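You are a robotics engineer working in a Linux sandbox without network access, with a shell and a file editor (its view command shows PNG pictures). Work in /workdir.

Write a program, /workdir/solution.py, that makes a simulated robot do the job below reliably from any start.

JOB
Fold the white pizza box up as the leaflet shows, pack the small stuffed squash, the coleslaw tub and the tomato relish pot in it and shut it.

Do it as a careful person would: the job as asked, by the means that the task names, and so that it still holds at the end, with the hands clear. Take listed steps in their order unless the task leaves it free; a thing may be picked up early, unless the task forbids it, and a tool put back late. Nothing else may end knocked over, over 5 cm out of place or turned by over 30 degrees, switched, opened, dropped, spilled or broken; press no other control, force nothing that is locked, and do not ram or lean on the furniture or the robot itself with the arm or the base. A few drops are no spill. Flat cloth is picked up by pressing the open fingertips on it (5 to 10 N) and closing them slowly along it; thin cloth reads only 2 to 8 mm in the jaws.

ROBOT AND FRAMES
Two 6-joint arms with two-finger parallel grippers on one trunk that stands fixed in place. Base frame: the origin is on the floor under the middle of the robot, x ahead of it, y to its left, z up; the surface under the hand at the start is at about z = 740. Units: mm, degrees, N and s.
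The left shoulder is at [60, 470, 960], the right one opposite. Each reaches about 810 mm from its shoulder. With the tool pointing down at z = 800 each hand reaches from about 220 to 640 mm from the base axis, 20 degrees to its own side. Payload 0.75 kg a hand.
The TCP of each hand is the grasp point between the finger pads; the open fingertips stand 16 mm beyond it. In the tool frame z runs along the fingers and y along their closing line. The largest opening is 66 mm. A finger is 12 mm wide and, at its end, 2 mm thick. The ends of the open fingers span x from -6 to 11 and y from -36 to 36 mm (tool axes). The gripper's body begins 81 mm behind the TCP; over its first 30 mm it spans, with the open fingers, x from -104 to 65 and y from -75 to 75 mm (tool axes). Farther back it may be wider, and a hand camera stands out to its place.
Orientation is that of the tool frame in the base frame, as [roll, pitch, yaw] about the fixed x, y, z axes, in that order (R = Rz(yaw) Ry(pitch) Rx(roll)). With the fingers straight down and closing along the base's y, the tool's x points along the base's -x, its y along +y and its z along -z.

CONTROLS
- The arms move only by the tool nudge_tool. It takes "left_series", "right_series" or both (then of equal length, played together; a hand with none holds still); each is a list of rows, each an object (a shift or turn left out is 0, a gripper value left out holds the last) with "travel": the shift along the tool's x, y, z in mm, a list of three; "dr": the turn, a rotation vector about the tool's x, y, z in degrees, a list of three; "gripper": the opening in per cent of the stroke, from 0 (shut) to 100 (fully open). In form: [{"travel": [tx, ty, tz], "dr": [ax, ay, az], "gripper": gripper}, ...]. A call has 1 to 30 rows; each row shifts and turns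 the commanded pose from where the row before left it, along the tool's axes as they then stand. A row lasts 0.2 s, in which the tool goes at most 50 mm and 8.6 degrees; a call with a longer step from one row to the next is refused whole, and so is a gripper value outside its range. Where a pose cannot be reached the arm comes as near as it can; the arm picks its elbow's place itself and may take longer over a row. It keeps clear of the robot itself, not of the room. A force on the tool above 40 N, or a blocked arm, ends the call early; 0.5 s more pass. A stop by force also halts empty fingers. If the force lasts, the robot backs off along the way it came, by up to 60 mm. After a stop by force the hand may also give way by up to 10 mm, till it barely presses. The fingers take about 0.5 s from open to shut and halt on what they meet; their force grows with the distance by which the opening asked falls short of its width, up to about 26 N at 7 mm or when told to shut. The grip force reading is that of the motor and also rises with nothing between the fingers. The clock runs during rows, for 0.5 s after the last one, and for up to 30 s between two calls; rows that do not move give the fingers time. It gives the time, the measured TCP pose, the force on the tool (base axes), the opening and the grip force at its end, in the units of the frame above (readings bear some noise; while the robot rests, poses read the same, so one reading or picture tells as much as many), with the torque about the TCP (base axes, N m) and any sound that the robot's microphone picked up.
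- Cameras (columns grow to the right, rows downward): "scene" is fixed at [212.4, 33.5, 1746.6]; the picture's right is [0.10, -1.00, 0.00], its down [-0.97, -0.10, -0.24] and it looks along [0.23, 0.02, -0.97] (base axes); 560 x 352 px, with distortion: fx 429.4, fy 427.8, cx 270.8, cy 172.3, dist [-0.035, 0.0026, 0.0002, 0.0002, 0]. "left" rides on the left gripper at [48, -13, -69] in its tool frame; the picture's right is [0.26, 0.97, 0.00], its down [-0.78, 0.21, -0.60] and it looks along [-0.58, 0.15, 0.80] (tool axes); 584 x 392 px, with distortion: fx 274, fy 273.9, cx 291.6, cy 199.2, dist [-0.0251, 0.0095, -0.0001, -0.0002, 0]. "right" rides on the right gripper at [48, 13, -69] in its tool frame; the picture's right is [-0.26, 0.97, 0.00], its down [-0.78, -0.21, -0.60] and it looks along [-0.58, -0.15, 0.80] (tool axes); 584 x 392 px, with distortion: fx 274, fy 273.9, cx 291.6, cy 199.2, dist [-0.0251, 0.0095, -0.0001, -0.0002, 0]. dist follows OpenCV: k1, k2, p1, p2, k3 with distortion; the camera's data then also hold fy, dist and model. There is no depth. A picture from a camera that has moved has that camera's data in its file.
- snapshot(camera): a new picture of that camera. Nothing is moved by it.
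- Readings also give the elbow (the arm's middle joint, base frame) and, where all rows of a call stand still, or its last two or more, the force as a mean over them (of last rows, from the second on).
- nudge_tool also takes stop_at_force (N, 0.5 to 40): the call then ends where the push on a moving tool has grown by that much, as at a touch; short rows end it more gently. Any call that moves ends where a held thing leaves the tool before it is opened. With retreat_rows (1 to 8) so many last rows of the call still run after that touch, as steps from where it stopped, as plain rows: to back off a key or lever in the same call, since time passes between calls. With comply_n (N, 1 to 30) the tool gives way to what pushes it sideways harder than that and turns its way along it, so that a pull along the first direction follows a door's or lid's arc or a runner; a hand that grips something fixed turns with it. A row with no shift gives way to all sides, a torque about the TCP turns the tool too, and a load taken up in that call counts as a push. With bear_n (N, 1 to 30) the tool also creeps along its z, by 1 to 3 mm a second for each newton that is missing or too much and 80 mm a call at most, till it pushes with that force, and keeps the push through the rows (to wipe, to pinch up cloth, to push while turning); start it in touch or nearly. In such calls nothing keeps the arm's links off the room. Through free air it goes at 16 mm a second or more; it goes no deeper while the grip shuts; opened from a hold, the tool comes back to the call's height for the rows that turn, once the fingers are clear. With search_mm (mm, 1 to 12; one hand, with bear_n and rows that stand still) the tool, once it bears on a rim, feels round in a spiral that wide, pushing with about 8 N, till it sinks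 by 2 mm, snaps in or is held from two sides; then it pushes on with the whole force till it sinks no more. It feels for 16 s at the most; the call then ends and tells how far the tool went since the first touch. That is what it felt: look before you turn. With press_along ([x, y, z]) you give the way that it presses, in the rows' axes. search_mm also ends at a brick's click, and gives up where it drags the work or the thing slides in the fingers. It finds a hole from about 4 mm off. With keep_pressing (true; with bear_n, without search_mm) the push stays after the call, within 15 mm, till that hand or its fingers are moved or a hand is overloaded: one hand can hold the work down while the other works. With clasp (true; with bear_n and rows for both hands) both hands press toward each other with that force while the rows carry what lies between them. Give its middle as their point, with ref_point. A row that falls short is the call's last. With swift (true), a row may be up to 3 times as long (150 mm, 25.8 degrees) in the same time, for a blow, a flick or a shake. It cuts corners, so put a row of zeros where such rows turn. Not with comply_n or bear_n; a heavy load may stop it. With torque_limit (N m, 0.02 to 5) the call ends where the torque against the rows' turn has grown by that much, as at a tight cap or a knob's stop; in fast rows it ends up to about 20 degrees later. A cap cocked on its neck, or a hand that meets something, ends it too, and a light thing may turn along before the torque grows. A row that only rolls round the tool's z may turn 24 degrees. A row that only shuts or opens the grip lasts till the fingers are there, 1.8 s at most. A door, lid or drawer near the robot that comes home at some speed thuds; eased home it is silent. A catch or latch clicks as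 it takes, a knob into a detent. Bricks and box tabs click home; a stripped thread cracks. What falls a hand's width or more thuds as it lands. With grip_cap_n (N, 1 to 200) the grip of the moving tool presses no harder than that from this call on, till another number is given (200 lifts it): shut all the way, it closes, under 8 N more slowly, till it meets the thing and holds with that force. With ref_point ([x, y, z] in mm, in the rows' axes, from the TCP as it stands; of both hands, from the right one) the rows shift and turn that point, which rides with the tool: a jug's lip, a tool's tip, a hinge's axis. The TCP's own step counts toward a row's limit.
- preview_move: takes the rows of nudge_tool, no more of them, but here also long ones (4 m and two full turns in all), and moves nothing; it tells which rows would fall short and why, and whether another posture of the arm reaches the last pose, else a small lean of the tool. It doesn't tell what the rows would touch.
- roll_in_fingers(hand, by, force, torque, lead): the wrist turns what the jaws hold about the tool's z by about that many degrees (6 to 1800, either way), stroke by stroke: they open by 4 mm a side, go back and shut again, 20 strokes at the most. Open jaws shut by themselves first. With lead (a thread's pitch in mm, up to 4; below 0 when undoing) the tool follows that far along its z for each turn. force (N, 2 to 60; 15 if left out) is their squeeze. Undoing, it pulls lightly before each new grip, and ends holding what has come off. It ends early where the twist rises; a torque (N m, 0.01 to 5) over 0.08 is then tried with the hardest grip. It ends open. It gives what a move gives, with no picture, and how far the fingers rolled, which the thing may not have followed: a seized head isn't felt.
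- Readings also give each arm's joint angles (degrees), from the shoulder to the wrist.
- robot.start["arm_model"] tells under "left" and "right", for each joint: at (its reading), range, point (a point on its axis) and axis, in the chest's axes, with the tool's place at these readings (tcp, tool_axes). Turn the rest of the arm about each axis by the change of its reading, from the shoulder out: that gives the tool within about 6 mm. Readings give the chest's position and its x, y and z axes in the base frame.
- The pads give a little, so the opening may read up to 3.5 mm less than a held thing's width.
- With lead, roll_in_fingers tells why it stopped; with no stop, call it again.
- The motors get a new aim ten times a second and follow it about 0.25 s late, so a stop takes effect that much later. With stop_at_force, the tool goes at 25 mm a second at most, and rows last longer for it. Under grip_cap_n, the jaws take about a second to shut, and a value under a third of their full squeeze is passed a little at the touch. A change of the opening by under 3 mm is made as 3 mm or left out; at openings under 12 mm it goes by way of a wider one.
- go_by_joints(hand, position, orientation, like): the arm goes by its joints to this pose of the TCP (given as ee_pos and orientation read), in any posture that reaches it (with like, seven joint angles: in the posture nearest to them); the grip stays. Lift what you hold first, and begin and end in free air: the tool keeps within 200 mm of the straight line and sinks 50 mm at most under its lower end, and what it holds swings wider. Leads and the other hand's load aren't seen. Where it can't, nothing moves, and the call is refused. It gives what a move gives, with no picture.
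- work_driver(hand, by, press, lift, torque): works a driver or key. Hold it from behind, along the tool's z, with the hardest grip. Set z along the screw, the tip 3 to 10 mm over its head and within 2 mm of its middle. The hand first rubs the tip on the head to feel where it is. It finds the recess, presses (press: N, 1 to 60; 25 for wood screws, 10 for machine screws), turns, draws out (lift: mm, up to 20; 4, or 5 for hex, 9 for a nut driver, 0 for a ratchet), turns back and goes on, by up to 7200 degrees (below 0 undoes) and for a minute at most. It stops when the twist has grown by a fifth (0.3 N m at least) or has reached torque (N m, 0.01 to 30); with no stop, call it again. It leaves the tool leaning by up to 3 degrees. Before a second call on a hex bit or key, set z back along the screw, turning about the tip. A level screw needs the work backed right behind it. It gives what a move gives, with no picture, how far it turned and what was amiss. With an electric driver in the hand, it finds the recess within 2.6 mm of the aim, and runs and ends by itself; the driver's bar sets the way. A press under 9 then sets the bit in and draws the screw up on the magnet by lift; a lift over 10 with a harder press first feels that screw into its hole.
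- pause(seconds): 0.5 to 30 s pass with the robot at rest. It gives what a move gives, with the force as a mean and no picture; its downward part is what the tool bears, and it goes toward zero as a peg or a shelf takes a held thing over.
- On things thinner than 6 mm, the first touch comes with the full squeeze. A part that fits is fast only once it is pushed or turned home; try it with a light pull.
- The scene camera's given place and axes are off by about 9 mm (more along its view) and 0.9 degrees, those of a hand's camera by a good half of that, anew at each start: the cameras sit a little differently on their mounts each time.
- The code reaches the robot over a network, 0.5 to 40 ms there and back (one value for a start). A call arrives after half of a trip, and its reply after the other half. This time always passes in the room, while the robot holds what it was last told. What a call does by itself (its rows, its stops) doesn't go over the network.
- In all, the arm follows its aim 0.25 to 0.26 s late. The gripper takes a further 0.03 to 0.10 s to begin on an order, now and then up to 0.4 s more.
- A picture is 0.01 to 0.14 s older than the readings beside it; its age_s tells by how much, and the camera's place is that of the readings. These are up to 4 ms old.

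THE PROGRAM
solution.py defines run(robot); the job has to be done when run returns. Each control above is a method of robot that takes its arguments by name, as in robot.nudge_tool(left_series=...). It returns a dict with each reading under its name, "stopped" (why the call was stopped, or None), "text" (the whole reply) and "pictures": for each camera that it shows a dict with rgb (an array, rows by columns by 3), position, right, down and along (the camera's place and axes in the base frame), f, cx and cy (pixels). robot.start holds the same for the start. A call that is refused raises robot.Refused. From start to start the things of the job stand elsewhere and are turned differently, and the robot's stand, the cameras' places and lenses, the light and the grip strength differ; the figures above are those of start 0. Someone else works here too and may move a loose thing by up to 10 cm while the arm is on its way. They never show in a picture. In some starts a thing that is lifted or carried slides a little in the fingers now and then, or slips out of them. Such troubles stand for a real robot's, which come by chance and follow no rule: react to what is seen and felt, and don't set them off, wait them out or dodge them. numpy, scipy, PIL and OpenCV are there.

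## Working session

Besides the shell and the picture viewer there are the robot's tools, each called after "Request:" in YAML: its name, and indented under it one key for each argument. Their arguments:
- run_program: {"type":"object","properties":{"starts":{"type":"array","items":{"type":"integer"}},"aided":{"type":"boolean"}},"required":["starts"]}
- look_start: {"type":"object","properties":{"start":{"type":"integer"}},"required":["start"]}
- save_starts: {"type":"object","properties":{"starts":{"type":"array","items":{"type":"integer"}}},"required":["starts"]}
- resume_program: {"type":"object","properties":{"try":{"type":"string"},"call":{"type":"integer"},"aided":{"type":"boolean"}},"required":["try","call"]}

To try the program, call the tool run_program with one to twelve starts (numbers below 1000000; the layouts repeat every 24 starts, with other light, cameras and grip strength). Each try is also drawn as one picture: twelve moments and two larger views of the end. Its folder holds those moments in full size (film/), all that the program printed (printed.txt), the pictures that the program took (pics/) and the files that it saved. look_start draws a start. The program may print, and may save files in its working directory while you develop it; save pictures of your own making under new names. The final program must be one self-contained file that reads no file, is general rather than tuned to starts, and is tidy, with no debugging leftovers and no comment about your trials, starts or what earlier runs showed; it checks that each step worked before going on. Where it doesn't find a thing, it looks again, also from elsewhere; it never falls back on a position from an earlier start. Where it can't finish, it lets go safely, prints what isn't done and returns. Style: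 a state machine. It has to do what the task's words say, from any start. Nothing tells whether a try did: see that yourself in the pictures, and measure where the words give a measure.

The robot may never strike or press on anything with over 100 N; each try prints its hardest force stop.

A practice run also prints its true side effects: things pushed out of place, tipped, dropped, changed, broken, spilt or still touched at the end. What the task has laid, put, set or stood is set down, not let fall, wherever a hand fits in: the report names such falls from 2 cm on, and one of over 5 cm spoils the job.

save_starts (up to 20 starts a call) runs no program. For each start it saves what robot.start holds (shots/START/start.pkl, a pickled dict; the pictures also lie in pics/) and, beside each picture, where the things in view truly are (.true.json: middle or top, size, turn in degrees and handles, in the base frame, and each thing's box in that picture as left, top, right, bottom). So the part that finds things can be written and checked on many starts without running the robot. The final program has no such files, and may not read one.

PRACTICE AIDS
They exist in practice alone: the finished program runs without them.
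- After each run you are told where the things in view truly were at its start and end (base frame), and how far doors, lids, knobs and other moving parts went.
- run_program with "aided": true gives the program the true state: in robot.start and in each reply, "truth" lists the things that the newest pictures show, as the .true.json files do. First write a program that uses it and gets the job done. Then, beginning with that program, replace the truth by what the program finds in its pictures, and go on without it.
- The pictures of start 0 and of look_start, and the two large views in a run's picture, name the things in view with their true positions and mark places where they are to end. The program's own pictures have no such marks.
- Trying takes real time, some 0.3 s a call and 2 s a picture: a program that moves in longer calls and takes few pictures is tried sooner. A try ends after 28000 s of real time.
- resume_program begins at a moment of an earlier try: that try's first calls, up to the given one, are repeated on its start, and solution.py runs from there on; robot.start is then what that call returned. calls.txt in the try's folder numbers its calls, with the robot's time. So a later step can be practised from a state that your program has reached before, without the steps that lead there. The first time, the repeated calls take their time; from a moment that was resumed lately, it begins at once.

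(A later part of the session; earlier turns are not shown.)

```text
truly, at the start (base frame, mm): white pizza box middle [327.0, -151.0, 741.0], turned -150.0 degrees; small stuffed squash middle [446.0, 137.0, 768.0], turned -95.0 degrees; white pizza box inside top [328.0, -153.0, 743.0], turned -150.0 degrees; coleslaw tub middle [326.0, 146.0, 769.0], turned -95.0 degrees; tomato relish pot middle [249.0, 152.0, 765.0], turned -95.0 degrees; white pizza box front wall middle [271.0, -55.0, 741.0], turned to -0.0 degrees (shut 90.0, open 0.0); white pizza box left side middle [436.0, -88.0, 741.0], turned to 0.0 degrees (shut 90.0, open 0.0); white pizza box wall top middle [257.0, -31.0, 741.0], turned to -0.0 degrees (shut 90.0, open 0.0); white pizza box left front ear middle [379.0, 9.0, 741.0], turned to -0.0 degrees (shut 90.0, open 0.0); white pizza box back wall middle [383.0, -247.0, 741.0], turned to -0.0 degrees (shut 90.0, open 0.0); white pizza box inner wall middle [243.0, -7.0, 741.0], turned to -0.0 degrees (shut 90.0, open 0.0); white pizza box right side middle [218.0, -215.0, 741.0], turned to 0.0 degrees (shut 90.0, open 0.0); cherry cheese board middle [371.0, 143.0, 745.0], turned -95.0 degrees; white pizza box left back ear middle [492.0, -184.0, 741.0], turned to 0.0 degrees (shut 90.0, open 0.0); white pizza box right back ear middle [274.0, -310.0, 741.0], turned to 0.0 degrees (shut 90.0, open 0.0); white pizza box lid middle [436.0, -339.0, 741.0], turned to 0.0 degrees (shut 90.0, open 0.0)
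truly, at the end (base frame, mm): white pizza box middle [369.0, -161.0, 741.0], turned 117.0 degrees; small stuffed squash middle [340.0, -125.0, 761.0], turned 119.0 degrees; white pizza box inside top [368.0, -162.0, 743.0], turned 117.0 degrees; coleslaw tub middle [354.0, -214.0, 762.0], turned 25.0 degrees; tomato relish pot middle [423.0, -180.0, 758.0], turned 148.0 degrees; white pizza box left back ear middle [331.0, -264.0, 766.0], turned to 95.1 degrees (shut 90.0, open 0.0); white pizza box left lid wing middle [412.0, -249.0, 769.0], turned to 87.9 degrees (shut 90.0, open 0.0); white pizza box left side middle [416.0, -251.0, 766.0], turned to 90.4 degrees (shut 90.0, open 0.0); checked napkin middle [503.0, -804.0, 760.0], its own corners [[595.0, -762.0, 741.0], [556.0, -854.0, 741.0], [517.0, -921.0, 756.0], [404.0, -683.0, 741.0]], 30% lying open; white pizza box back wall middle [292.0, -201.0, 766.0], turned to 89.9 degrees (shut 90.0, open 0.0); white pizza box lid middle [365.0, -163.0, 788.0], turned to 91.6 degrees (shut 90.0, open 0.0)
truly, parts that move: white pizza box front wall turns from 90 (shut) to 0 (open) degrees: -0 at the start, -0.2 to 90.5 on the way, 89.4 at the end; white pizza box left side turns from 90 (shut) to 0 (open) degrees: 0 at the start, 0 to 149.7 on the way, 90.4 at the end; white pizza box wall top turns from 90 (shut) to 0 (open) degrees: -0 at the start, -0 to 147.5 on the way, 91.3 at the end; white pizza box left front ear turns from 90 (shut) to 0 (open) degrees: -0 at the start, -33 to 121.9 on the way, 89.6 at the end; white pizza box back wall turns from 90 (shut) to 0 (open) degrees: -0 at the start, -0.6 to 91.2 on the way, 89.9 at the end; white pizza box inner wall turns from 90 (shut) to 0 (open) degrees: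 -0 at the start, -2.7 to 108.1 on the way, 87.8 at the end; white pizza box right side turns from 90 (shut) to 0 (open) degrees: 0 at the start, 0 to 147.3 on the way, 90.1 at the end; white pizza box left back ear turns from 90 (shut) to 0 (open) degrees: 0 at the start, -33.5 to 166.6 on the way, 95.1 at the end

start 153: the program ran to its end; ended at 1099 s after 647 calls; force stops 0; side effects: none; picture: runs/120_start153/film.png
truly, at the start (base frame, mm): white pizza box middle [440.0, -197.0, 741.0], turned 166.0 degrees; small stuffed squash middle [475.0, 66.0, 768.0], turned -94.0 degrees; white pizza box inside top [439.0, -198.0, 743.0], turned 166.0 degrees; coleslaw tub middle [355.0, 74.0, 769.0], turned -94.0 degrees; tomato relish pot middle [279.0, 79.0, 765.0], turned -94.0 degrees; cherry cheese board middle [400.0, 71.0, 745.0], turned -94.0 degrees; white pizza box right front ear middle [345.0, -57.0, 741.0], turned to -0.0 degrees (shut 90.0, open 0.0); white pizza box right side middle [317.0, -166.0, 741.0], turned to 0.0 degrees (shut 90.0, open 0.0); white pizza box right back ear middle [291.0, -273.0, 741.0], turned to 0.0 degrees (shut 90.0, open 0.0); white pizza box back wall middle [413.0, -305.0, 741.0], turned to -0.0 degrees (shut 90.0, open 0.0); white pizza box inner wall middle [480.0, -35.0, 741.0], turned to -0.0 degrees (shut 90.0, open 0.0); white pizza box wall top middle [474.0, -62.0, 741.0], turned to -0.0 degrees (shut 90.0, open 0.0); white pizza box front wall middle [467.0, -89.0, 741.0], turned to -0.0 degrees (shut 90.0, open 0.0); white pizza box right lid wing middle [273.0, -382.0, 741.0], turned to 0.0 degrees (shut 90.0, open 0.0); white pizza box lid middle [387.0, -407.0, 741.0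], turned to 0.0 degrees (shut 90.0, open 0.0); white pizza box left side middle [562.0, -227.0, 741.0], turned to 0.0 degrees (shut 90.0, open 0.0)
truly, at the end (base frame, mm): white pizza box middle [372.0, -171.0, 741.0], turned 114.0 degrees; small stuffed squash middle [342.0, -134.0, 761.0], turned 113.0 degrees; white pizza box inside top [371.0, -172.0, 743.0], turned 114.0 degrees; coleslaw tub middle [413.0, -200.0, 762.0], turned 48.0 degrees; tomato relish pot middle [348.0, -224.0, 758.0], turned 27.0 degrees; white pizza box left back ear middle [327.0, -271.0, 765.0], turned to 93.9 degrees (shut 90.0, open 0.0); white pizza box left lid wing middle [409.0, -261.0, 769.0], turned to 88.0 degrees (shut 90.0, open 0.0); white pizza box left side middle [413.0, -264.0, 766.0], turned to 91.2 degrees (shut 90.0, open 0.0); white pizza box back wall middle [293.0, -206.0, 766.0], turned to 90.1 degrees (shut 90.0, open 0.0); white pizza box lid middle [368.0, -173.0, 788.0], turned to 91.8 degrees (shut 90.0, open 0.0); pizza box leaflet middle [688.0, -350.0, 873.0], turned -94.0 degrees
truly, parts that move: white pizza box right front ear turns from 90 (shut) to 0 (open) degrees: -0 at the start, -29.2 to 125.9 on the way, 89.6 at the end; white pizza box right side turns from 90 (shut) to 0 (open) degrees: 0 at the start, 0 to 148.6 on the way, 91.1 at the end; white pizza box right back ear turns from 90 (shut) to 0 (open) degrees: 0 at the start, -29.7 to 171.2 on the way, 96.2 at the end; white pizza box back wall turns from 90 (shut) to 0 (open) degrees: -0 at the start, -1 to 90.6 on the way, 90.1 at the end; white pizza box inner wall turns from 90 (shut) to 0 (open) degrees: -0 at the start, -2.4 to 104.8 on the way, 92.5 at the end; white pizza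 box wall top turns from 90 (shut) to 0 (open) degrees: -0 at the start, -0 to 136.7 on the way, 86.6 at the end; white pizza box front wall turns from 90 (shut) to 0 (open) degrees: -0 at the start, -0.2 to 90.5 on the way, 89.4 at the end; white pizza box right lid wing turns from 90 (shut) to 0 (open) degrees: 0 at the start, 0 to 92.4 on the way, 88 at the end

start 154: the program ran to its end; ended at 1135 s after 678 calls; force stops 1, the hardest at 56 N; side effects: none; picture: runs/120_start154/film.png
truly, at the start (base frame, mm): white pizza box middle [411.0, -145.0, 741.0], turned 175.0 degrees; small stuffed squash middle [485.0, 149.0, 768.0], turned -89.0 degrees; white pizza box inside top [411.0, -147.0, 743.0], turned 175.0 degrees; coleslaw tub middle [365.0, 147.0, 769.0], turned -89.0 degrees; tomato relish pot middle [288.0, 146.0, 765.0], turned -89.0 degrees; cherry cheese board middle [410.0, 148.0, 745.0], turned -89.0 degrees; white pizza box right side middle [286.0, -133.0, 741.0], turned to 0.0 degrees (shut 90.0, open 0.0); white pizza box right front ear middle [296.0, -22.0, 741.0], turned to -0.0 degrees (shut 90.0, open 0.0); white pizza box inner wall middle [427.0, 20.0, 741.0], turned to -0.0 degrees (shut 90.0, open 0.0); white pizza box wall top middle [424.0, -7.0, 741.0], turned to -0.0 degrees (shut 90.0, open 0.0); white pizza box right back ear middle [275.0, -244.0, 741.0], turned to 0.0 degrees (shut 90.0, open 0.0); white pizza box front wall middle [422.0, -35.0, 741.0], turned to -0.0 degrees (shut 90.0, open 0.0); white pizza box back wall middle [401.0, -256.0, 741.0], turned to -0.0 degrees (shut 90.0, open 0.0); white pizza box right lid wing middle [275.0, -354.0, 741.0], turned to 0.0 degrees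 (shut 90.0, open 0.0); white pizza box left side middle [537.0, -157.0, 741.0], turned to 0.0 degrees (shut 90.0, open 0.0); white pizza box left front ear middle [547.0, -45.0, 741.0], turned to -0.0 degrees (shut 90.0, open 0.0)
truly, at the end (base frame, mm): white pizza box middle [362.0, -133.0, 741.0], turned 118.0 degrees; small stuffed squash middle [336.0, -100.0, 761.0], turned 118.0 degrees; white pizza box inside top [360.0, -134.0, 743.0], turned 118.0 degrees; coleslaw tub middle [408.0, -156.0, 762.0], turned 139.0 degrees; tomato relish pot middle [343.0, -190.0, 758.0], turned 69.0 degrees; white pizza box left back ear middle [326.0, -236.0, 765.0], turned to 98.1 degrees (shut 90.0, open 0.0); white pizza box left lid wing middle [406.0, -221.0, 770.0], turned to 88.1 degrees (shut 90.0, open 0.0); white pizza box left side middle [409.0, -223.0, 766.0], turned to 91.1 degrees (shut 90.0, open 0.0); checked napkin middle [553.0, -805.0, 760.0], its own corners [[645.0, -762.0, 741.0], [606.0, -854.0, 741.0], [567.0, -921.0, 756.0], [454.0, -683.0, 741.0]], 30% lying open; white pizza box back wall middle [285.0, -174.0, 766.0], turned to 89.8 degrees (shut 90.0, open 0.0)
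truly, parts that move: white pizza box right side turns from 90 (shut) to 0 (open) degrees: 0 at the start, 0 to 144 on the way, 91.2 at the end; white pizza box right front ear turns from 90 (shut) to 0 (open) degrees: -0 at the start, -17.4 to 123.4 on the way, 89.8 at the end; white pizza box inner wall turns from 90 (shut) to 0 (open) degrees: -0 at the start, -2.8 to 103.4 on the way, 94.4 at the end; white pizza box wall top turns from 90 (shut) to 0 (open) degrees: -0 at the start, -0 to 146 on the way, 84.7 at the end; white pizza box right back ear turns from 90 (shut) to 0 (open) degrees: 0 at the start, -17.7 to 172 on the way, 97.6 at the end; white pizza box front wall turns from 90 (shut) to 0 (open) degrees: -0 at the start, -0.2 to 90.5 on the way, 89.4 at the end; white pizza box back wall turns from 90 (shut) to 0 (open) degrees: -0 at the start, -1.6 to 90.7 on the way, 89.8 at the end; white pizza box right lid wing turns from 90 (shut) to 0 (open) degrees: 0 at the start, 0 to 94.2 on the way, 88.1 at the end
```

```bash
cd /workdir; cp -r src src_120; python3 sum.py 120 | cut -c1-220 | head -120
```

```text
143  SURVEY|0  SIDES|18 >D407,-206,8 fs 18|40 fs 40|54 fs 74|70 fs 88|86 >S464,-251,-36 ns 15|111 ns 35|126 ns 72|140 ns 87|154  EARS|154 Orb|163 Orb|172 Orb|182 Orb|192  ROLL|192 >S415,-277,-5 wt 15 15|217 wt 29|231 wt 
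  END call 618 t 1024 cpu 60 ns=91 fs=91 nfe=90 ffe=90 nbe=96 fbe=95 fw=90 wt=95 iw=85 bw=91 l=92 nw=88 fwg=88 fl=100
144  SURVEY|0  SIDES|18 >D388,-153,-5 fs 17|42 fs 38|56 fs 75|72 fs 88|88 >S440,-166,-28 ns 16|112 ns 34|128 ns 72|142 ns 87|156  EARS|156 Orb|166 Orb|176 Orb|187 >S373,-205,-8 Orb|204  ROLL|204 wt Sh 14|220 wt 14 26|237
  END call 680 t 1113 cpu 61 ns=90 fs=90 nfe=90 ffe=90 nbe=98 fbe=94 fw=89 wt=84 iw=95 bw=89 l=92 nw=88 fwg=88 fl=100
145  SURVEY|0  SIDES|18 >D406,-194,11 fs 18|40 fs 38|54 fs 73|70 fs 88|86 >S492,-162,-32 ns 16|110 ns 37|125 ns 74|140 ns 87|155  EARS|155 Orb S40|164 Orb S40|173 Orb S40|182 Orb|192 Orb|202 >S433,-250,39 Orb|221  ROLL|2
  END call 693 t 1100 cpu 57 ns=91 fs=91 nfe=90 ffe=90 nbe=96 fbe=96 fw=90 wt=84 iw=96 bw=90 l=91 nw=88 fwg=88 fl=100
146  SURVEY|0  SIDES|18 fs 16|33 fs 37|47 fs Sh 70|60 fs 87|76 >S436,-196,-25 ns 16|99 ns 35|114 ns 73|130 ns 87|145  EARS|145 Orb|155 Orb|165 Orb|175 Orb|186  ROLL|186 >S386,-130,26 wt 15|210 wt 15 25|226 wt 25 42|239 w
  END call 647 t 1029 cpu 56 ns=90 fs=91 nfe=90 ffe=90 nbe=90 fbe=90 fw=89 wt=85 iw=94 bw=89 l=91 nw=88 fwg=88 fl=100
147  SURVEY|0  SIDES|18 fs 14|33 fs 35|47 fs 75|62 fs 87|77 >S418,-207,-22 ns 13|102 ns 33|117 ns 71|132 ns 83|146  EARS|146 Orb|155 Orb|165 Orb|176 Orb|187  ROLL|187 >S417,-182,38 wt 15|210 wt 15 24|224 wt 24 41|237 wt 
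  END call 622 t 996 cpu 51 ns=91 fs=91 nfe=90 ffe=90 nbe=98 fbe=96 fw=89 wt=88 iw=92 bw=90 l=91 nw=88 fwg=88 fl=100
148  SURVEY|0  SIDES|18 fs 15|33 fs 36|47 fs 73|63 fs 87|79 ns 15|96 ns 36|110 ns 74|126 ns ? 87|140  EARS|140 Orb S40|148 Orb|159 Orb|170 Orb|181 >S334,-183,3 Orb|198  ROLL|198 wt Sh 14|214 wt 14 27|230 wt 27 46|244 wt 
  END call 656 t 1092 cpu 61 ns=90 fs=91 nfe=90 ffe=90 nbe=94 fbe=95 fw=90 wt=83 iw=96 bw=88 l=93 nw=88 fwg=88 fl=100
149  SURVEY|0  SIDES|18 fs 17|34 fs 28|48 fs 70|64 fs 88|79 >S420,-189,-20 ns 17|102 ns 36|118 ns 72|132 ns 86|146  EARS|146 Orb|156 Orb|165 Orb|175 >S358,-195,11 Orb|192  ROLL|192 wt 15|207 wt 15 28|221 wt 28 75 75|239 
  END call 615 t 1010 cpu 59 ns=91 fs=91 nfe=90 ffe=90 nbe=96 fbe=96 fw=89 wt=86 iw=93 bw=90 l=91 nw=88 fwg=88 fl=100
150  SURVEY|0  SIDES|18 fs 13|33 fs 35|50 fs 73|66 fs 88|82 >S417,-199,-19 ns 13|107 ns 30|122 ns 66|137 ns 87|153  EARS|153 Orb|162 Orb|172 Orb|182 Orb|192  ROLL|192 >S385,-206,13 wt 16 16|217 wt 27|232 wt 27 44|247 wt 
  END call 635 t 1041 cpu 55 ns=91 fs=91 nfe=90 ffe=90 nbe=90 fbe=90 fw=89 wt=86 iw=93 bw=89 l=92 nw=88 fwg=88 fl=100
151  SURVEY|0  SIDES|18 fs 18|33 >D357,-166,-1 fs 39|55 fs Sh 72|70 fs 87|85 >S423,-197,-15 ns 18|109 ns 37|123 ns 74|139 ns 86|153  EARS|153 Orb ?|164 Orb|174 >S316,-179,6 Orb|193 Orb|204  ROLL|204 wt 16 16|223 wt 29|23
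  END call 627 t 1057 cpu 52 ns=90 fs=91 nfe=90 ffe=90 nbe=96 fbe=95 fw=89 wt=89 iw=90 bw=89 l=94 nw=88 fwg=88 fl=100
152  SURVEY|0  SIDES|18 >D361,-169,30 fs 19|41 >D363,-163,29 fs 31|62 fs 69|78 fs 88|94 >S405,-305,-13 ns 14|118 ns 34|133 ns 72|148 ns 87|162  EARS|162 Orb|172 >S332,-246,7 Orb|191 >S398,-142,-3 Orb S40|209 Orb|220  ROL
  END call 692 t 1126 cpu 62 ns=90 fs=90 nfe=90 ffe=90 nbe=98 fbe=95 fw=89 wt=91 iw=88 bw=90 l=92 nw=88 fwg=88 fl=100
153  SURVEY|0  SIDES|18 ns 17|33 ns 36|48 ns 74|63 ns 88|77 >S374,-198,-4 fs 15|103 fs 34|117 fs 73|133 fs 88|148  EARS|148 Orb|158 Orb|167 >S433,-216,-25 Orb|185 Orb|194  ROLL|194 >S409,-256,-3 wt 16 16|219 wt 29 29|235
  END call 647 t 1099 cpu 58 ns=91 fs=91 nfe=90 ffe=90 nbe=96 fbe=94 fw=89 wt=87 iw=92 bw=90 l=92 nw=88 fwg=88 fl=100
154  SURVEY|0  SIDES|18 ns 16|33 ns 35|49 ns 69|64 ns 85|80 >S361,-162,4 fs 15|105 fs 34|119 fs 72|135 fs 86|151  EARS|151 Orb|160 Orb|170 >S423,-140,-15 Orb|188 Orb|198  ROLL|198 >S375,-202,5 wt 15 15|223 wt 26|237 wt 2
  END call 678 t 1135 cpu 64 ns=91 fs=91 nfe=90 ffe=90 nbe=98 fbe=98 fw=89 wt=85 iw=94 bw=90 l=91 nw=88 fwg=88 fl=100
```

```bash
cd /workdir; cat src/i_pack.py
```

```text
# ---------------------------------------------------------------- packing

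class Food(NamedTuple):
    name: str
    width: float
    length: float
    height: float
    spots: tuple  # its place in the box, and the one that it takes if the other round food is at the back
    likely: float  # the least score of a sighting

    @property
    def oblong(self):
        return self.length > self.width

    def beside(self, packed):
        """The food in its place beside those that are packed, in the box's frame."""
        second = any(not item.food.oblong and item.foot[1] < 0 for item in packed.values())
        return Item(self, vec(*self.spots[-second], CARD), 90)


FOODS = [Food("relish pot", 42, 42, 30, ((42, -42), (42, 34)), .73), Food("coleslaw tub", 56, 56, 38, ((42, -36), (42, 24)), .73),
         Food("squash", 55, 123, 37, ((-44, -7),), .62)]


class Item(NamedTuple):
    """A food where it stands: the middle of its foot, the heading of its length, and its roll if it lies on a flank."""
    food: Food
    foot: np.ndarray
    heading: float = 0
    score: float = 0
    roll: float = 0

    def body(self):
        """Points round its top."""
        rim = Spotter.ROUND * vec(self.food.length, self.food.width, 0) / 2
        return self.foot + Z * self.food.height + rim @ about(2, self.heading).T

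    def seated(self, level):
        return self._replace(foot=vec(*self.foot[:2], level))


class Spotter:
    """Finds a food by its rim: a pale lid on something darker, or yellow flesh on something less yellow."""

    ROUND = np.column_stack([cosd(np.arange(0, 360, 9)), sind(np.arange(0, 360, 9)), np.zeros(40)])
    # By how much a side faces the camera, how far below the top its silhouette runs.
    RIM, BELLY = ((-.1, .2), (0, 6)), ((.05, .4), (7.5, 17))
    # The oblong food's rings: their size, and their height above its middle.
    SKIN, STUFFING = ((1, 11), (.93, -2), (.7, -13), (.4, -18)), ((.7, 12), (.4, 17))
    POWER = .16

    def __init__(self, view, food):
        self.view, self.food = view, food
        red, green, blue = cv2.split(view.colour)
        pale = (blue > .78 * red) & (view.green < .9) & (blue > 40)
        yellow = (np.minimum(green, .8 * red) - blue) / (red + green + blue + 15)
        self.filling = ((blue < .55 * red) & (view.green < 0) if food.oblong else pale).astype("f4")
        self.tone = np.clip(yellow / .06, 0, 5) if food.oblong else (
            np.log((blue + 15) / np.sqrt(red + 15)) / .18 - .6 * np.clip(view.green, 0, 2))

    def outline(self, feet, headings, every=1):
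        """Points of the silhouette and their outward normals; on the camera's side it runs below the rim."""
        half, spins, power = vec(self.food.length, self.food.width, 2) / 2, about(2, -headings), self.POWER * self.food.oblong
        signs, sizes = np.sign(self.ROUND[::every]), np.abs(self.ROUND[::every])
        points, normals = (signs * sizes ** (1 - power) * half) @ spins, unit(signs * sizes ** (1 + power) / half) @ spins
        points = feet[:, None] + points + Z * self.food.height
        sight = self.view.eye - points
        facing = (normals * sight).sum(-1, keepdims=True) / np.maximum(sight[..., 2:], 1)
        return points - Z * np.interp(facing, *(self.BELLY if self.food.oblong else self.RIM)), normals

    def scores(self, feet, headings, slack, every=1):
        view = self.view
        points, normals = self.outline(feet, headings, every)
        slack = max(slack, 1.3 * norm(feet[0] - view.eye) / view.focal[0])
        inner, outer = (view.pixels(points + normals * step) for step in (-slack, slack))
        step = np.tanh(view.sample(self.tone, inner) - view.sample(self.tone, outer))
        seen = 1 - view.sample(view.covered, inner)
        middle = points.mean(1, keepdims=True)
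        filled = view.sample(self.filling, view.pixels(middle + .72 * (points - middle)))
        if not self.food.oblong:
            below = points[..., 2] < feet[:, 2:] + self.food.height - 4
            step = step - .8 * below * view.sample(self.filling, outer)
        return ((step - .6 * (1 - filled)) * seen + .15 * (1 - seen)).mean(1)

    def best(self, middle, reach, shunned=(), box=None):
        """The likeliest place within some reach of a point, away from the shunned ones and not behind the box."""
        view, food = self.view, self.food
        feet = middle + 4 * np.array([(x, y, 0) for x in range(-reach // 4, reach // 4 + 1) for y in range(-reach // 4, reach // 4 + 1)])
        for point in shunned:
            feet = feet[norm((feet - point)[:, :2]) > 25]
        tops = view.pixels(feet[:, None] + Z * food.height + self.ROUND[::7] * food.width / 4)
        feet = feet[view.sample(self.filling, tops).mean(1) > .7]
        if box and len(feet):
            sights = feet + Z * food.height - view.eye
            feet = feet[SHEET.shades(box.frames(), view.eye, unit(sights))[0] > norm(sights)]
        if not len(feet):
            return Item(food, NOWHERE)
        headings = np.arange(0, 180, 10 if food.oblong else 180)
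        scores = np.array([self.scores(feet, np.full(len(feet), heading), 4, 2) for heading in headings])
        items = []
        for _ in range(3):
            heading, foot = np.unravel_index(scores.argmax(), scores.shape)
            items.append(self.refine(feet[foot], headings[heading]))
            scores[:, norm(feet - feet[foot]) < 20] = -1
        return max(items, key=lambda item: item.score)

    def refine(self, foot, heading):
        """Climb to the best fit; from near by, the size also tells how far off it is."""
        sight = unit(foot + Z * self.food.height - self.view.eye)
        free = [X, Y, 2 * sight * (norm(foot - self.view.eye) < 350)]
        moves = np.array(list(itertools.product(*[(0, -1, 1)] * 3, (0, -1, 1) if self.food.oblong else (0,))))
        for pitch in (3, 3, 2, 2, 1.5, 1.5, 1, 1, 1, .5, .5):
            feet, headings = foot + pitch * moves[:, :3] @ free, heading + pitch * moves[:, 3]
            scores = self.scores(feet, headings, max(pitch, 1.2))
            best = np.argmax(scores - .01 * np.maximum(np.abs(feet[:, 2] - TABLE - BOARD / 2) - BOARD, 0))
            foot, heading = feet[best], headings[best]
        return Item(self.food, foot, heading, self.scores(feet, headings, 2.5)[best])

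    def rolled(self, item):
        """An oblong food anew if the shape of its flesh shows it to lie on a flank."""
        view, flesh = self.view, np.pad(np.clip(self.tone - 2.2, -1, 1) * (1 - self.view.covered), 25).astype("f4")
        rim = np.sign(self.ROUND) * np.abs(self.ROUND) ** (1 - self.POWER) * vec(self.food.length, self.food.width, 0) / 2
        shapes = [np.vstack([rim * size + Z * up for size, up in rings]) for rings in (self.SKIN, self.STUFFING)]
        middle, fits = view.on_level(view.pixels(item.foot + Z * 21), TABLE + BOARD + 21), []
        for roll, heading in itertools.product((0, 62, -62), item.heading + np.arange(-10, 11, 4)):
            axes = about(2, heading) @ about(0, roll)
            skin, stuffing = (cv2.convexHull(np.int32(view.pixels(middle + shape @ axes.T))) for shape in shapes)
            mask = cv2.fillConvexPoly(np.zeros_like(view.covered), skin, 1)
            if unit(view.eye - middle) @ axes[:, 2] > .15:
                cv2.fillConvexPoly(mask, stuffing, 0)
            _, votes, _, shift = cv2.minMaxLoc(cv2.matchTemplate(flesh, mask, cv2.TM_CCORR))
            foot = view.on_level(view.pixels(middle) + shift - 25, middle[2]) - Z * 21
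            fits.append((votes, Item(self.food, foot, heading, votes / (mask.sum() + 1), roll)))
        best = max(fits, key=lambda fit: fit[0])[1]
        return best if best.roll and best.score > .7 else item


class Grip(NamedTuple):
    """How a hand stands to hold a food: the camera's heading, the lean toward it, and the lean to the side."""
    side: int
    heading: float
    tilt: float
    roll: float = 0

    def way(self, item, back=0, up=0):
        axes = turn(vec(cosd(self.heading), sind(self.heading), 0) * self.roll) @ lean(self.heading, self.tilt)
        tcp = item.foot + Z * (item.food.height - 7 + up) - back * axes[:, 2]
        return Way(tcp + axes @ fingertip(0, 0), axes)

    def lookout(self, item):
        way = self.way(item, 42 + .27 * item.food.length)
        return way.shifted(way.axes[:, 0] * .24 * item.food.length)

    def awkwardness(self):
        return .35 * self.tilt + .6 * abs(self.roll)


class Pick(Step):
    """Take a food from above."""
    CARRY, SQUEEZE = 62, 5.5

    def __init__(self, item, pick):
        self.item, self.pick, self.side = item, pick, pick.side

    @staticmethod
    def least_gap(work):
        """The gap to keep between the hand and other things; it is given up if there is no way otherwise."""
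        return np.clip(8 - 3 * work.setbacks, -4, 5)

    @classmethod
    def grips(cls, work, item):
        """For each hand and lean, the best way to take a food where it stands, and the room it leaves."""
        others = np.vstack([work.box.centre + outline_of(work.box, 2) @ work.box.axes.T,
                            *(other.body() for other in work.items.values() if other.food != item.food)])
        rolls = (0, 9, -9, 18, -18) if item.food.oblong else (0,)
        for (side, hand), tilt, roll in itertools.product(work.hands.items(), (0, 14, 21, 27, 38), rolls):
            bearing = atand(*(item.foot - SHOULDER[side])[1::-1])
            headings = item.heading + vec(0, 180) if item.food.oblong else bearing + vec(0, 20, -20, 45, -45, 75, -75)
            rooms = []
            for grip in (Grip(side, heading, tilt, roll) for heading in headings):
                ways = [grip.lookout(item), grip.way(item), grip.way(item, up=cls.CARRY)]
                room = min(work.room.leeway(hand, ways, Places(NOWHERE[None], vec(0)), low=False)[0], AMPLE - grip.awkwardness())
                if room > 5 and gap(ways[1], others) > cls.least_gap(work):
                    rooms.append((grip, room))
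            if rooms:
                yield max(rooms, key=lambda pair: pair[1])

    def aim(self, work, hand):
        """Look at the food from just above, and correct the grip."""
        food = self.item.food
        work.travel(hand, self.pick.lookout(self.item), self.CARRY + 30 if hand is work.left else work.ceiling())
        seen = work.spot(hand, self.item)
        if not seen:
            work.doubt(self.item)
            raise Setback(f"the {food.name} is not where it was")
        if seen.roll:
            self.roll_back(work, hand, seen)
            raise Setback(f"the {food.name} lay on its side")
        spin = (seen.heading - self.item.heading + 90) % 180 - 90 if food.oblong else 0
        if norm((seen.foot - self.item.foot)[:2]) > 20 or abs(spin) > 10:
            raise Setback(f"the {food.name} is not quite where it was")
        self.item, self.pick = seen, self.pick._replace(heading=self.pick.heading + spin)

    def roll_back(self, work, hand, item):
        """With shut fingers, push a food that lies on a flank by its upper rim, so that it drops upright."""
        face, axes = about(2, item.heading) @ Y * -np.sign(item.roll), self.pick.way(item).axes
        ways = [Way(item.foot + face * out + Z * up, axes, 0) for out, up in ((28, 80), (28, 40), (-22, 40), (-22, 80))]
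        work.lose(item.food)
        work.home_in(hand, ways[:1], grip_cap_n=200)
        work.glide(hand, ways[1:], step=8)

    def take(self, work, hand):
        """Close on the food gently."""
        food, grasp = self.item.food, self.pick.way(self.item)
        work.home_in(hand, [self.pick.way(self.item, 36)])
        work.glide(hand, [grasp], step=12)
        work.move(hand, [grasp._replace(grip=0)] * 9, grip_cap_n=self.SQUEEZE + 1.5 * (not food.oblong))
        if abs(hand.opening - food.width + 2) > 6:
            raise Setback(f"the {food.name} is not between the fingers")

    def carry(self, work, hand, ways, **options):
        width = hand.opening
        if not work.move(hand, [way._replace(width=width, grip=0) for way in ways], free=True, **options) or hand.opening < width - 6:
            work.lose(self.item.food)
            raise Setback(f"the {self.item.food.name} did not stay in the fingers")

    def set_down(self, work, hand, way):
        """Lower the food to where the hand stands at this waypoint, and let go of it."""
        self.carry(work, hand, [way.shifted(Z * up) for up in (7, 1)], step=5)
        work.move(hand, [way.shifted(Z)] * 3)


class Fetch(Pick):
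    """Move a food that no hand can pack from where it stands to where the packed ones stood."""

    @classmethod
    def option(cls, work, item):
        astray = work.vacated and norm((np.mean(work.vacated, 0) - item.foot)[:2]) > 40
        grips = list(cls.grips(work, item)) if astray else []
        return grips and cls(item, max(grips, key=lambda pair: pair[1] - .5 * abs(pair[0].roll))[0])

    def carry_out(self, work):
        hand = work.hands[self.side]
        self.aim(work, hand)
        self.take(work, hand)
        shift = (np.mean(work.vacated, 0) - self.item.foot) * [1, 1, 0]
        if self.item.food.oblong:
            along = about(2, self.item.heading) @ X
            shift = along * np.clip(shift @ along, -135, 135)
        moved = self.item._replace(foot=self.item.foot + shift)
        self.carry(work, hand, [self.pick.way(item, up=16) for item in (self.item, moved)], step=15)
        self.set_down(work, hand, self.pick.way(moved))
        work.items[moved.food] = moved
        work.glide(hand, [self.pick.way(moved, *off) for off in ((0, 30), (30, self.CARRY))], step=20)


class Pack(Pick):
    """Carry a food level just over the walls and set it down in its place."""

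    def __init__(self, item, pick, packed, place, room):
        super().__init__(item, pick)
        self.packed, self.place, self.room = packed, place, room
        self.keys = {pick.side: [place.way(packed, up=up) for up in (self.CARRY, 0)]}

    @classmethod
    def options(cls, work, item):
        obstacles = np.vstack([outline_of(work.box, 1), *(other.body() for other in work.packed.values())])
        packed, options = item.food.beside(work.packed), []
        for pick, room in cls.grips(work, item):
            for heading in (90, -90) if item.food.oblong else range(-170, 181, 20):
                place = pick._replace(heading=heading)
                ways = [place.way(packed, *off) for off in ((0, 0), (0, 30), (30, cls.CARRY))]
                if min(gap(way, obstacles) for way in ways) > cls.least_gap(work) + 1:
                    options.append(cls(item, pick, packed, place, room))
        return options

    def spin(self, yaw):
        return wrap(self.place.heading + yaw - self.pick.heading)

    def margin(self, work, places):
        start, end = self.pick.way(self.item, up=self.CARRY), self.keys[self.side][0]
        shares = vec(0, .33, .67, 1)
        tcps = start.tcp() + shares[:, None] * (places.at([end.tcp()]) - start.tcp())
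        axes = about(2, shares * self.spin(places.yaws)[:, None]) @ start.axes
        return np.minimum(np.minimum(super().margin(work, places), work.hands[self.side].spare(tcps, axes)), self.room)

    def over(self, box, share):
        """A waypoint on the way from where the food stood to its place."""
        start, end = self.item.seated(TABLE + CARD), box.at(*self.packed.foot)
        return self.pick._replace(heading=self.pick.heading + share * self.spin(box.yaw)).way(
            start._replace(foot=start.foot + share * (end - start.foot)), up=self.CARRY)

    def carry_out(self, work):
        hand, food, aimed = work.hands[self.side], self.item.food, work.box
        self.aim(work, hand)
        self.take(work, hand)
        self.carry(work, hand, [self.over(aimed, share) for share in (0, .2, .4)], step=20)
        if work.moved_meanwhile() and self.margin(work, Places.of(work.box))[0] < 0:
            self.carry(work, hand, [self.over(aimed, .2), self.over(aimed, 0), self.pick.way(self.item, up=14)], step=15)
            self.set_down(work, hand, self.pick.way(self.item))
            raise Setback("the box was not where it had been")
        there = self.place.way(self.packed).placed(work.box)
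        self.carry(work, hand, [*(self.over(work.box, share) for share in (.6, .8, 1)), there.shifted(Z * 14)], step=15)
        self.set_down(work, hand, there)
        work.packed[food] = self.packed
        work.vacated.append(work.items.pop(food).foot)
        work.glide(hand, work.placed([self.place.way(self.packed, *off) for off in ((0, 30), (30, self.CARRY))]), step=20)
```

```bash
cd /workdir; python3 sum.py 120 149 | cut -c1-3000; ls runs/120_start149; grep -n -i "squash\|pack" runs/120_start149/out.txt | cut -c1-220 | head -40; cat src/j_main.py
```

```text
149  SURVEY|0  SIDES|18 fs 17|34 fs 28|48 fs 70|64 fs 88|79 >S420,-189,-20 ns 17|102 ns 36|118 ns 72|132 ns 86|146  EARS|146 Orb|156 Orb|165 Orb|175 >S358,-195,11 Orb|192  ROLL|192 wt 15|207 wt 15 28|221 wt 28 75 75|239  FRONT|239 fw 16|255 fw 31|269  FRONT|269 fw ? 50  FRONT|290 Loc Sh <click, click>  EARS|321 Sec|331 Sec|341  FLAPS|341 fl 21|357 fl 68|371 fl 100|385 >S365,-295,40 fwg 21|409 fwg 52|424 nw 20|441 nw 20 46|456  LID|456 >S325,-140,0 Rai|507  PACK|507 re:.00(6,-6) co:.00(5,-6) sq:.73(11,-6) Pac!13 re:.21(6,-3)|521 Pac co:.17(5,-5)|534 Pac sq:.91(0,-5) Sh "the squash did not stay in the fingers"|545 sq:.97(0,-2) Pac sq:.25(4,-4)|560  LID|562 >S381,-147,-69 Cla 32 32 80 80|603  LID|603 Pre ? 91  HANDS|614 "PRINT The box is folded, packed and shut" 
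  END call 615 t 1010 cpu 59 ns=91 fs=91 nfe=90 ffe=90 nbe=96 fbe=96 fw=89 wt=86 iw=93 bw=90 l=91 nw=88 fwg=88 fl=100
calls.txt
film
film.png
joints.txt
out.txt
pics
printed.txt
room.pkl
shots.pkl
solution.py
spots.pkl
states.pkl
555:== pack call 507 t 810 cpu 41 angles ns=89 fs=89 nfe=89 ffe=89 nbe=96 fbe=96 fw=88 wt=82 iw=96 bw=50 l=31 nw=38 fwg=39 fl=102
559:  SPOT 107 scene squash 0.73 [467.0 108.5 750.0] 159 level 750.0 err [11.0 -5.5] -7
560: STEP Pack {'pick': Grip(side=1, heading=np.float64(51.35870472401997), tilt=27, roll=0), 'place': Grip(side=1, heading=-70, tilt=27, roll=0)} margin 13 at [333.3 -127.0] 1 cpu 2.2
572:   521 carry_out:2414<pack r e [-0.2 0.6 -1.7] tip [40.4 -37.5 98.4] F [0.3 0.3 -2.5] op 66.0/0 box 331,-122 1
573:== pack call 521 t 843 cpu 47 angles ns=89 fs=89 nfe=89 ffe=89 nbe=96 fbe=96 fw=88 wt=82 iw=96 bw=50 l=31 nw=38 fwg=39 fl=102
574: STEP Pack {'pick': Grip(side=-1, heading=np.float64(-4.526092006664243), tilt=27, roll=0), 'place': Grip(side=-1, heading=-90, tilt=27, roll=0)} margin 41 at [333.3 -127.0] 1 cpu 0.0
587:   534 carry_out:2414<pack l e [-0.5 -2.3 -5.1] tip [43.9 26.3 103.0] F [3.4 -7.7 -1.7] op 66.0/0 box 331,-122 1
588:== pack call 534 t 867 cpu 48 angles ns=89 fs=89 nfe=89 ffe=89 nbe=96 fbe=96 fw=88 wt=82 iw=96 bw=50 l=31 nw=38 fwg=39 fl=102
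589: STEP Pack {'pick': Grip(side=-1, heading=np.float64(339.0), tilt=21, roll=0), 'place': Grip(side=-1, heading=-90, tilt=21, roll=0)} margin 38 at [333.3 -127.0] 1 cpu 0.0
591:  SPOT 112 left squash 0.91 [456.3 109.1 752.0] 167 level 750.0 err [0.3 -4.9] 1
596:   541 take:2324<carry_out l e [1.6 -1.7 0.9] tip [133.3 226.5 26.2] F [-0.7 0.1 0.3] op 55.7/5 squash 458,113,769 t1 B[131.1 232.7] box 331,-122 1
597:   542 carry:2330<carry_out l e [-1.8 1.4 -2.8] tip [60.8 132.6 77.2] F [-1.8 4.5 -0.7] op 55.7/5 squash 387,16,819 t1 B[58.4 137.0] box 331,-122 1
600:   544 carry:2330<carry_out l e [0.0 0.0 0.0] tip [-39.7 -12.6 68.5] F [-2.8 5.4 -0.7] op 27.3/0 squash 290,-116,761 t0 B[-40.9 6.7] box 331,-122 1
601:PRINT pack: the squash did not stay in the fingers
603:== pack call 545 t 886 cpu 49 angles ns=89 fs=89 nfe=89 ffe=89 nbe=96 fbe=96 fw=88 wt=82 iw=96 bw=50 l=31 nw=38 fwg=39 fl=102
605:  SPOT 114 scene squash 0.97 [290.5 -118.0 750.0] 96 level 742.8 err [0.5 -2.0] -0
606: STEP Pack {'pick': Grip(side=1, heading=np.float64(96.5), tilt=0, roll=9), 'place': Grip(side=1, heading=90, tilt=0, roll=9)} margin 45 at [333.3 -127.0] 1 cpu 0.0
608:  SPOT 115 right squash 1.25 [293.8 -119.6 748.2] 96 level 742.8 err [3.8 -3.6] -2
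614:   555 carry:2330<carry_out r e [-0.0 -1.1 -2.3] tip [-41.2 -7.2 78.1] F [3.3 4.2 -4.1] op 54.8/7 squash 288,-122,822 t0 B[-43.0 0.8] box 331,-122 1
616:   557 carry:2330<carry_out r e [-0.9 -0.3 1.9] tip [-45.0 -15.2 34.3] F [0.1 0.7 0.0] op 54.8/7 squash 285,-130,778 t0 B[-46.1 -7.2] box 331,-122 1
617:   558 carry:2330<set_down r e [-0.9 -1.5 -0.1] tip [-45.1 -16.4 19.3] F [-1.1 0.1 -0.4] op 54.8/7 squash 285,-132,763 t0 B[-46.2 -9.2] box 331,-122 1
619:   560 carry_out:2414<pack r e [0.7 2.8 0.6] tip [-38.8 -12.1 110.6] F [0.3 0.8 -2.1] op 65.8/0 box 331,-122 1
620:== pack call 560 t 912 cpu 52 angles ns=89 fs=89 nfe=89 ffe=89 nbe=96 fbe=96 fw=88 wt=82 iw=96 bw=50 l=31 nw=38 fwg=39 fl=102
629:   568 carry:1121<g r e [0.8 0.1 -1.0] tip [-51.0 85.2 28.0] F [-2.9 -1.3 1.8] op 8.4/33 wt=85 squash 357,-105,761 t0 B[-46.1 -7.3] tub 423,-173,762 t0 B[41.7 28.5] pot 356,-198,758 t0 B[39.8 -43.0] box 381,-145 -68
646:   584 both:2027<lay_in l e [1.6 -6.5 1.0] tip [-88.8 8.1 114.8] F [-15.0 -0.6 1.0] op 0.0/26 r e [-3.0 0.0 -0.9] tip [102.0 12.1 112.9] F [6.9 -4.2 2.9] op 0.0/25 l=45 nw=93 squash 358,-103,761 t0 B[-46.1 -7.3] pot 
652:   590 both:2027<bring_down l e [4.5 -5.2 3.4] tip [-93.9 40.5 59.6] F [-11.3 -1.3 1.5] op 0.0/26 r e [-1.8 1.3 -0.7] tip [106.3 47.9 55.5] F [6.1 -2.6 3.4] op 0.0/25 l=66 nw=88 fwg=88 squash 359,-105,761 t0 B[-45.9 
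653:   591 both:2027<bring_down l e [3.5 -5.6 2.3] tip [-99.0 41.8 57.4] F [-10.1 -1.2 -0.3] op 0.0/26 r e [-5.6 -0.3 -3.7] tip [111.8 47.7 51.4] F [5.0 1.2 1.2] op 0.0/25 l=68 squash 357,-103,761 t0 B[-45.9 -8.1] pot 35
676:   611 carry_out:2102<step r e [0.0 -0.6 -1.2] tip [7.2 53.7 50.5] F [0.0 1.8 3.1] op 0.0/24 l=90 squash 358,-105,761 t0 B[-45.0 -8.4] box 382,-144 -69
681:PRINT The box is folded, packed and shut.


# ---------------------------------------------------------------- the job

class Job:
    """The state machine. A state looks at what is left to do, does one piece of it and names the state that follows."""

    PATIENCE = 28

    def __init__(self, robot):
        self.work, self.visits = Workplace(robot), collections.Counter()

    def run(self, state="survey"):
        while state != "done":
            self.visits[state] += 1
            if self.visits[state] > self.PATIENCE:
                print(f"Not done: the job got no further than '{state.replace('_', ' ')}'.")
                break
            try:
                state = getattr(self, state)()
                self.work.setbacks = 0
            except (Setback, self.work.robot.Refused, ValueError, cv2.error) as trouble:
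                print(f"{state.replace('_', ' ')}: {trouble}")
                self.visits[state] += 1
                self.work.setbacks += 1
                self.work.let_go()

    def step(self, tasks, later=()):
        """Carry out a step for one of the tasks; tells whether there was any."""
        if tasks:
            step = self.work.choose(tasks, later)
            if not step:
                self.work.make_do()
                raise Setback("there is no room to work at the box")
            self.work.enlist(step.side)
            step.carry_out(self.work)
        return bool(tasks)

    def strokes(self, creases, kind=Stroke):
        """Tasks for the creases that do not stand yet, the most advanced first."""
        angles = self.work.box.angles
        return [kind.options(crease) for crease in sorted(creases, key=lambda crease: -angles[crease.panel])
                if angles[crease.panel] + angles[INNER] * (crease.panel == TOP) < crease.rest]

    def orbits(self, kind, corners):
        return [kind.options(corner) for corner in corners if self.work.box.angles[EARS[corner]] < kind.LEAST]

    def locked(self):
        """The front wall looks locked, and its tabs were heard to go in or have had many tries to."""
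        return front_locked(self.work.box) and ("click" in self.work.heard or self.visits["lock_front"] > 6)

    def survey(self):
        self.work.survey()
        return "raise_sides"

    def raise_sides(self):
        return "raise_sides" if self.step(self.strokes(SIDE_CREASES), self.orbits(Orbit, EARS)) else "turn_ears"

    def turn_ears(self):
        return "turn_ears" if self.step(self.orbits(Orbit, EARS), [Lock.options()]) else "crease_roll"

    def crease_roll(self):
        return "crease_roll" if self.step(self.strokes([ROLL_CREASE]), [Lock.options()]) else "raise_front"

    def raise_front(self):
        return "raise_front" if self.step(self.strokes([WALL_CREASE], WallStroke), [Lock.options()]) else "set_front"

    def set_front(self):
        self.step([WallStroke.options(UPRIGHT_CREASE)], [Lock.options()])
        return "lock_front" if self.work.box.angles[FRONT] > UPRIGHT_CREASE.rest else "raise_front"

    def lock_front(self):
        if not self.locked():
            self.step([Lock.options()])
        return "square_ears" if self.locked() else "lock_front" if front_stands(self.work.box) else "raise_front"

    def square_ears(self):
        tasks = self.orbits(SecondOrbit, [(-1, -1), (1, -1)])
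        return "square_ears" if self.step(tasks, self.strokes(LID_CREASES)) else "bend_flaps"

    def bend_flaps(self):
        later = [RaiseLid.options(self.work.box)]
        return "bend_flaps" if self.step(self.strokes(LID_CREASES), later) else "raise_lid"

    def raise_lid(self):
        if lid_angle(self.work.box) > 62:
            return "pack"
        self.step([RaiseLid.options(self.work.box)])
        return "raise_lid"

    def pack(self):
        work = self.work
        left = [food for food in FOODS if food not in work.packed]
        if not left:
            work.check_packing()
            return "tuck_lid" if len(work.packed) == len(FOODS) else "pack"
        if any(food not in work.items for food in left):
            work.find_food([food for food in left if food not in work.items])
        tasks = [task for task in (Pack.options(work, work.items[food]) for food in left) if task]
        steps = (work.choose([task], tasks[index + 1:]) for index, task in enumerate(tasks))
        step = next(filter(None, steps), None) or Fetch.option(work, work.items[left[0]])
        if not step:
            work.doubt(work.items[left[0]])
            raise Setback(f"the {left[0].name} is out of reach")
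        work.enlist(step.side)
        step.carry_out(work)
        return "pack"

    def tuck_lid(self):
        if lid_tucked(self.work.box):
            return "press_lid"
        self.step([[Clasp(self.work.box)]])
        return "tuck_lid"

    def press_lid(self):
        if not lid_tucked(self.work.box):
            return "tuck_lid"
        self.step([Press.options()])
        return "clear_hands" if lid_angle(self.work.box) > 174 else "press_lid"

    def clear_hands(self):
        self.work.park(self.work.hands.values(), self.work.ceiling())
        print("The box is folded, packed and shut.")
        return "done"


def run(robot):
    Job(robot).run()
```

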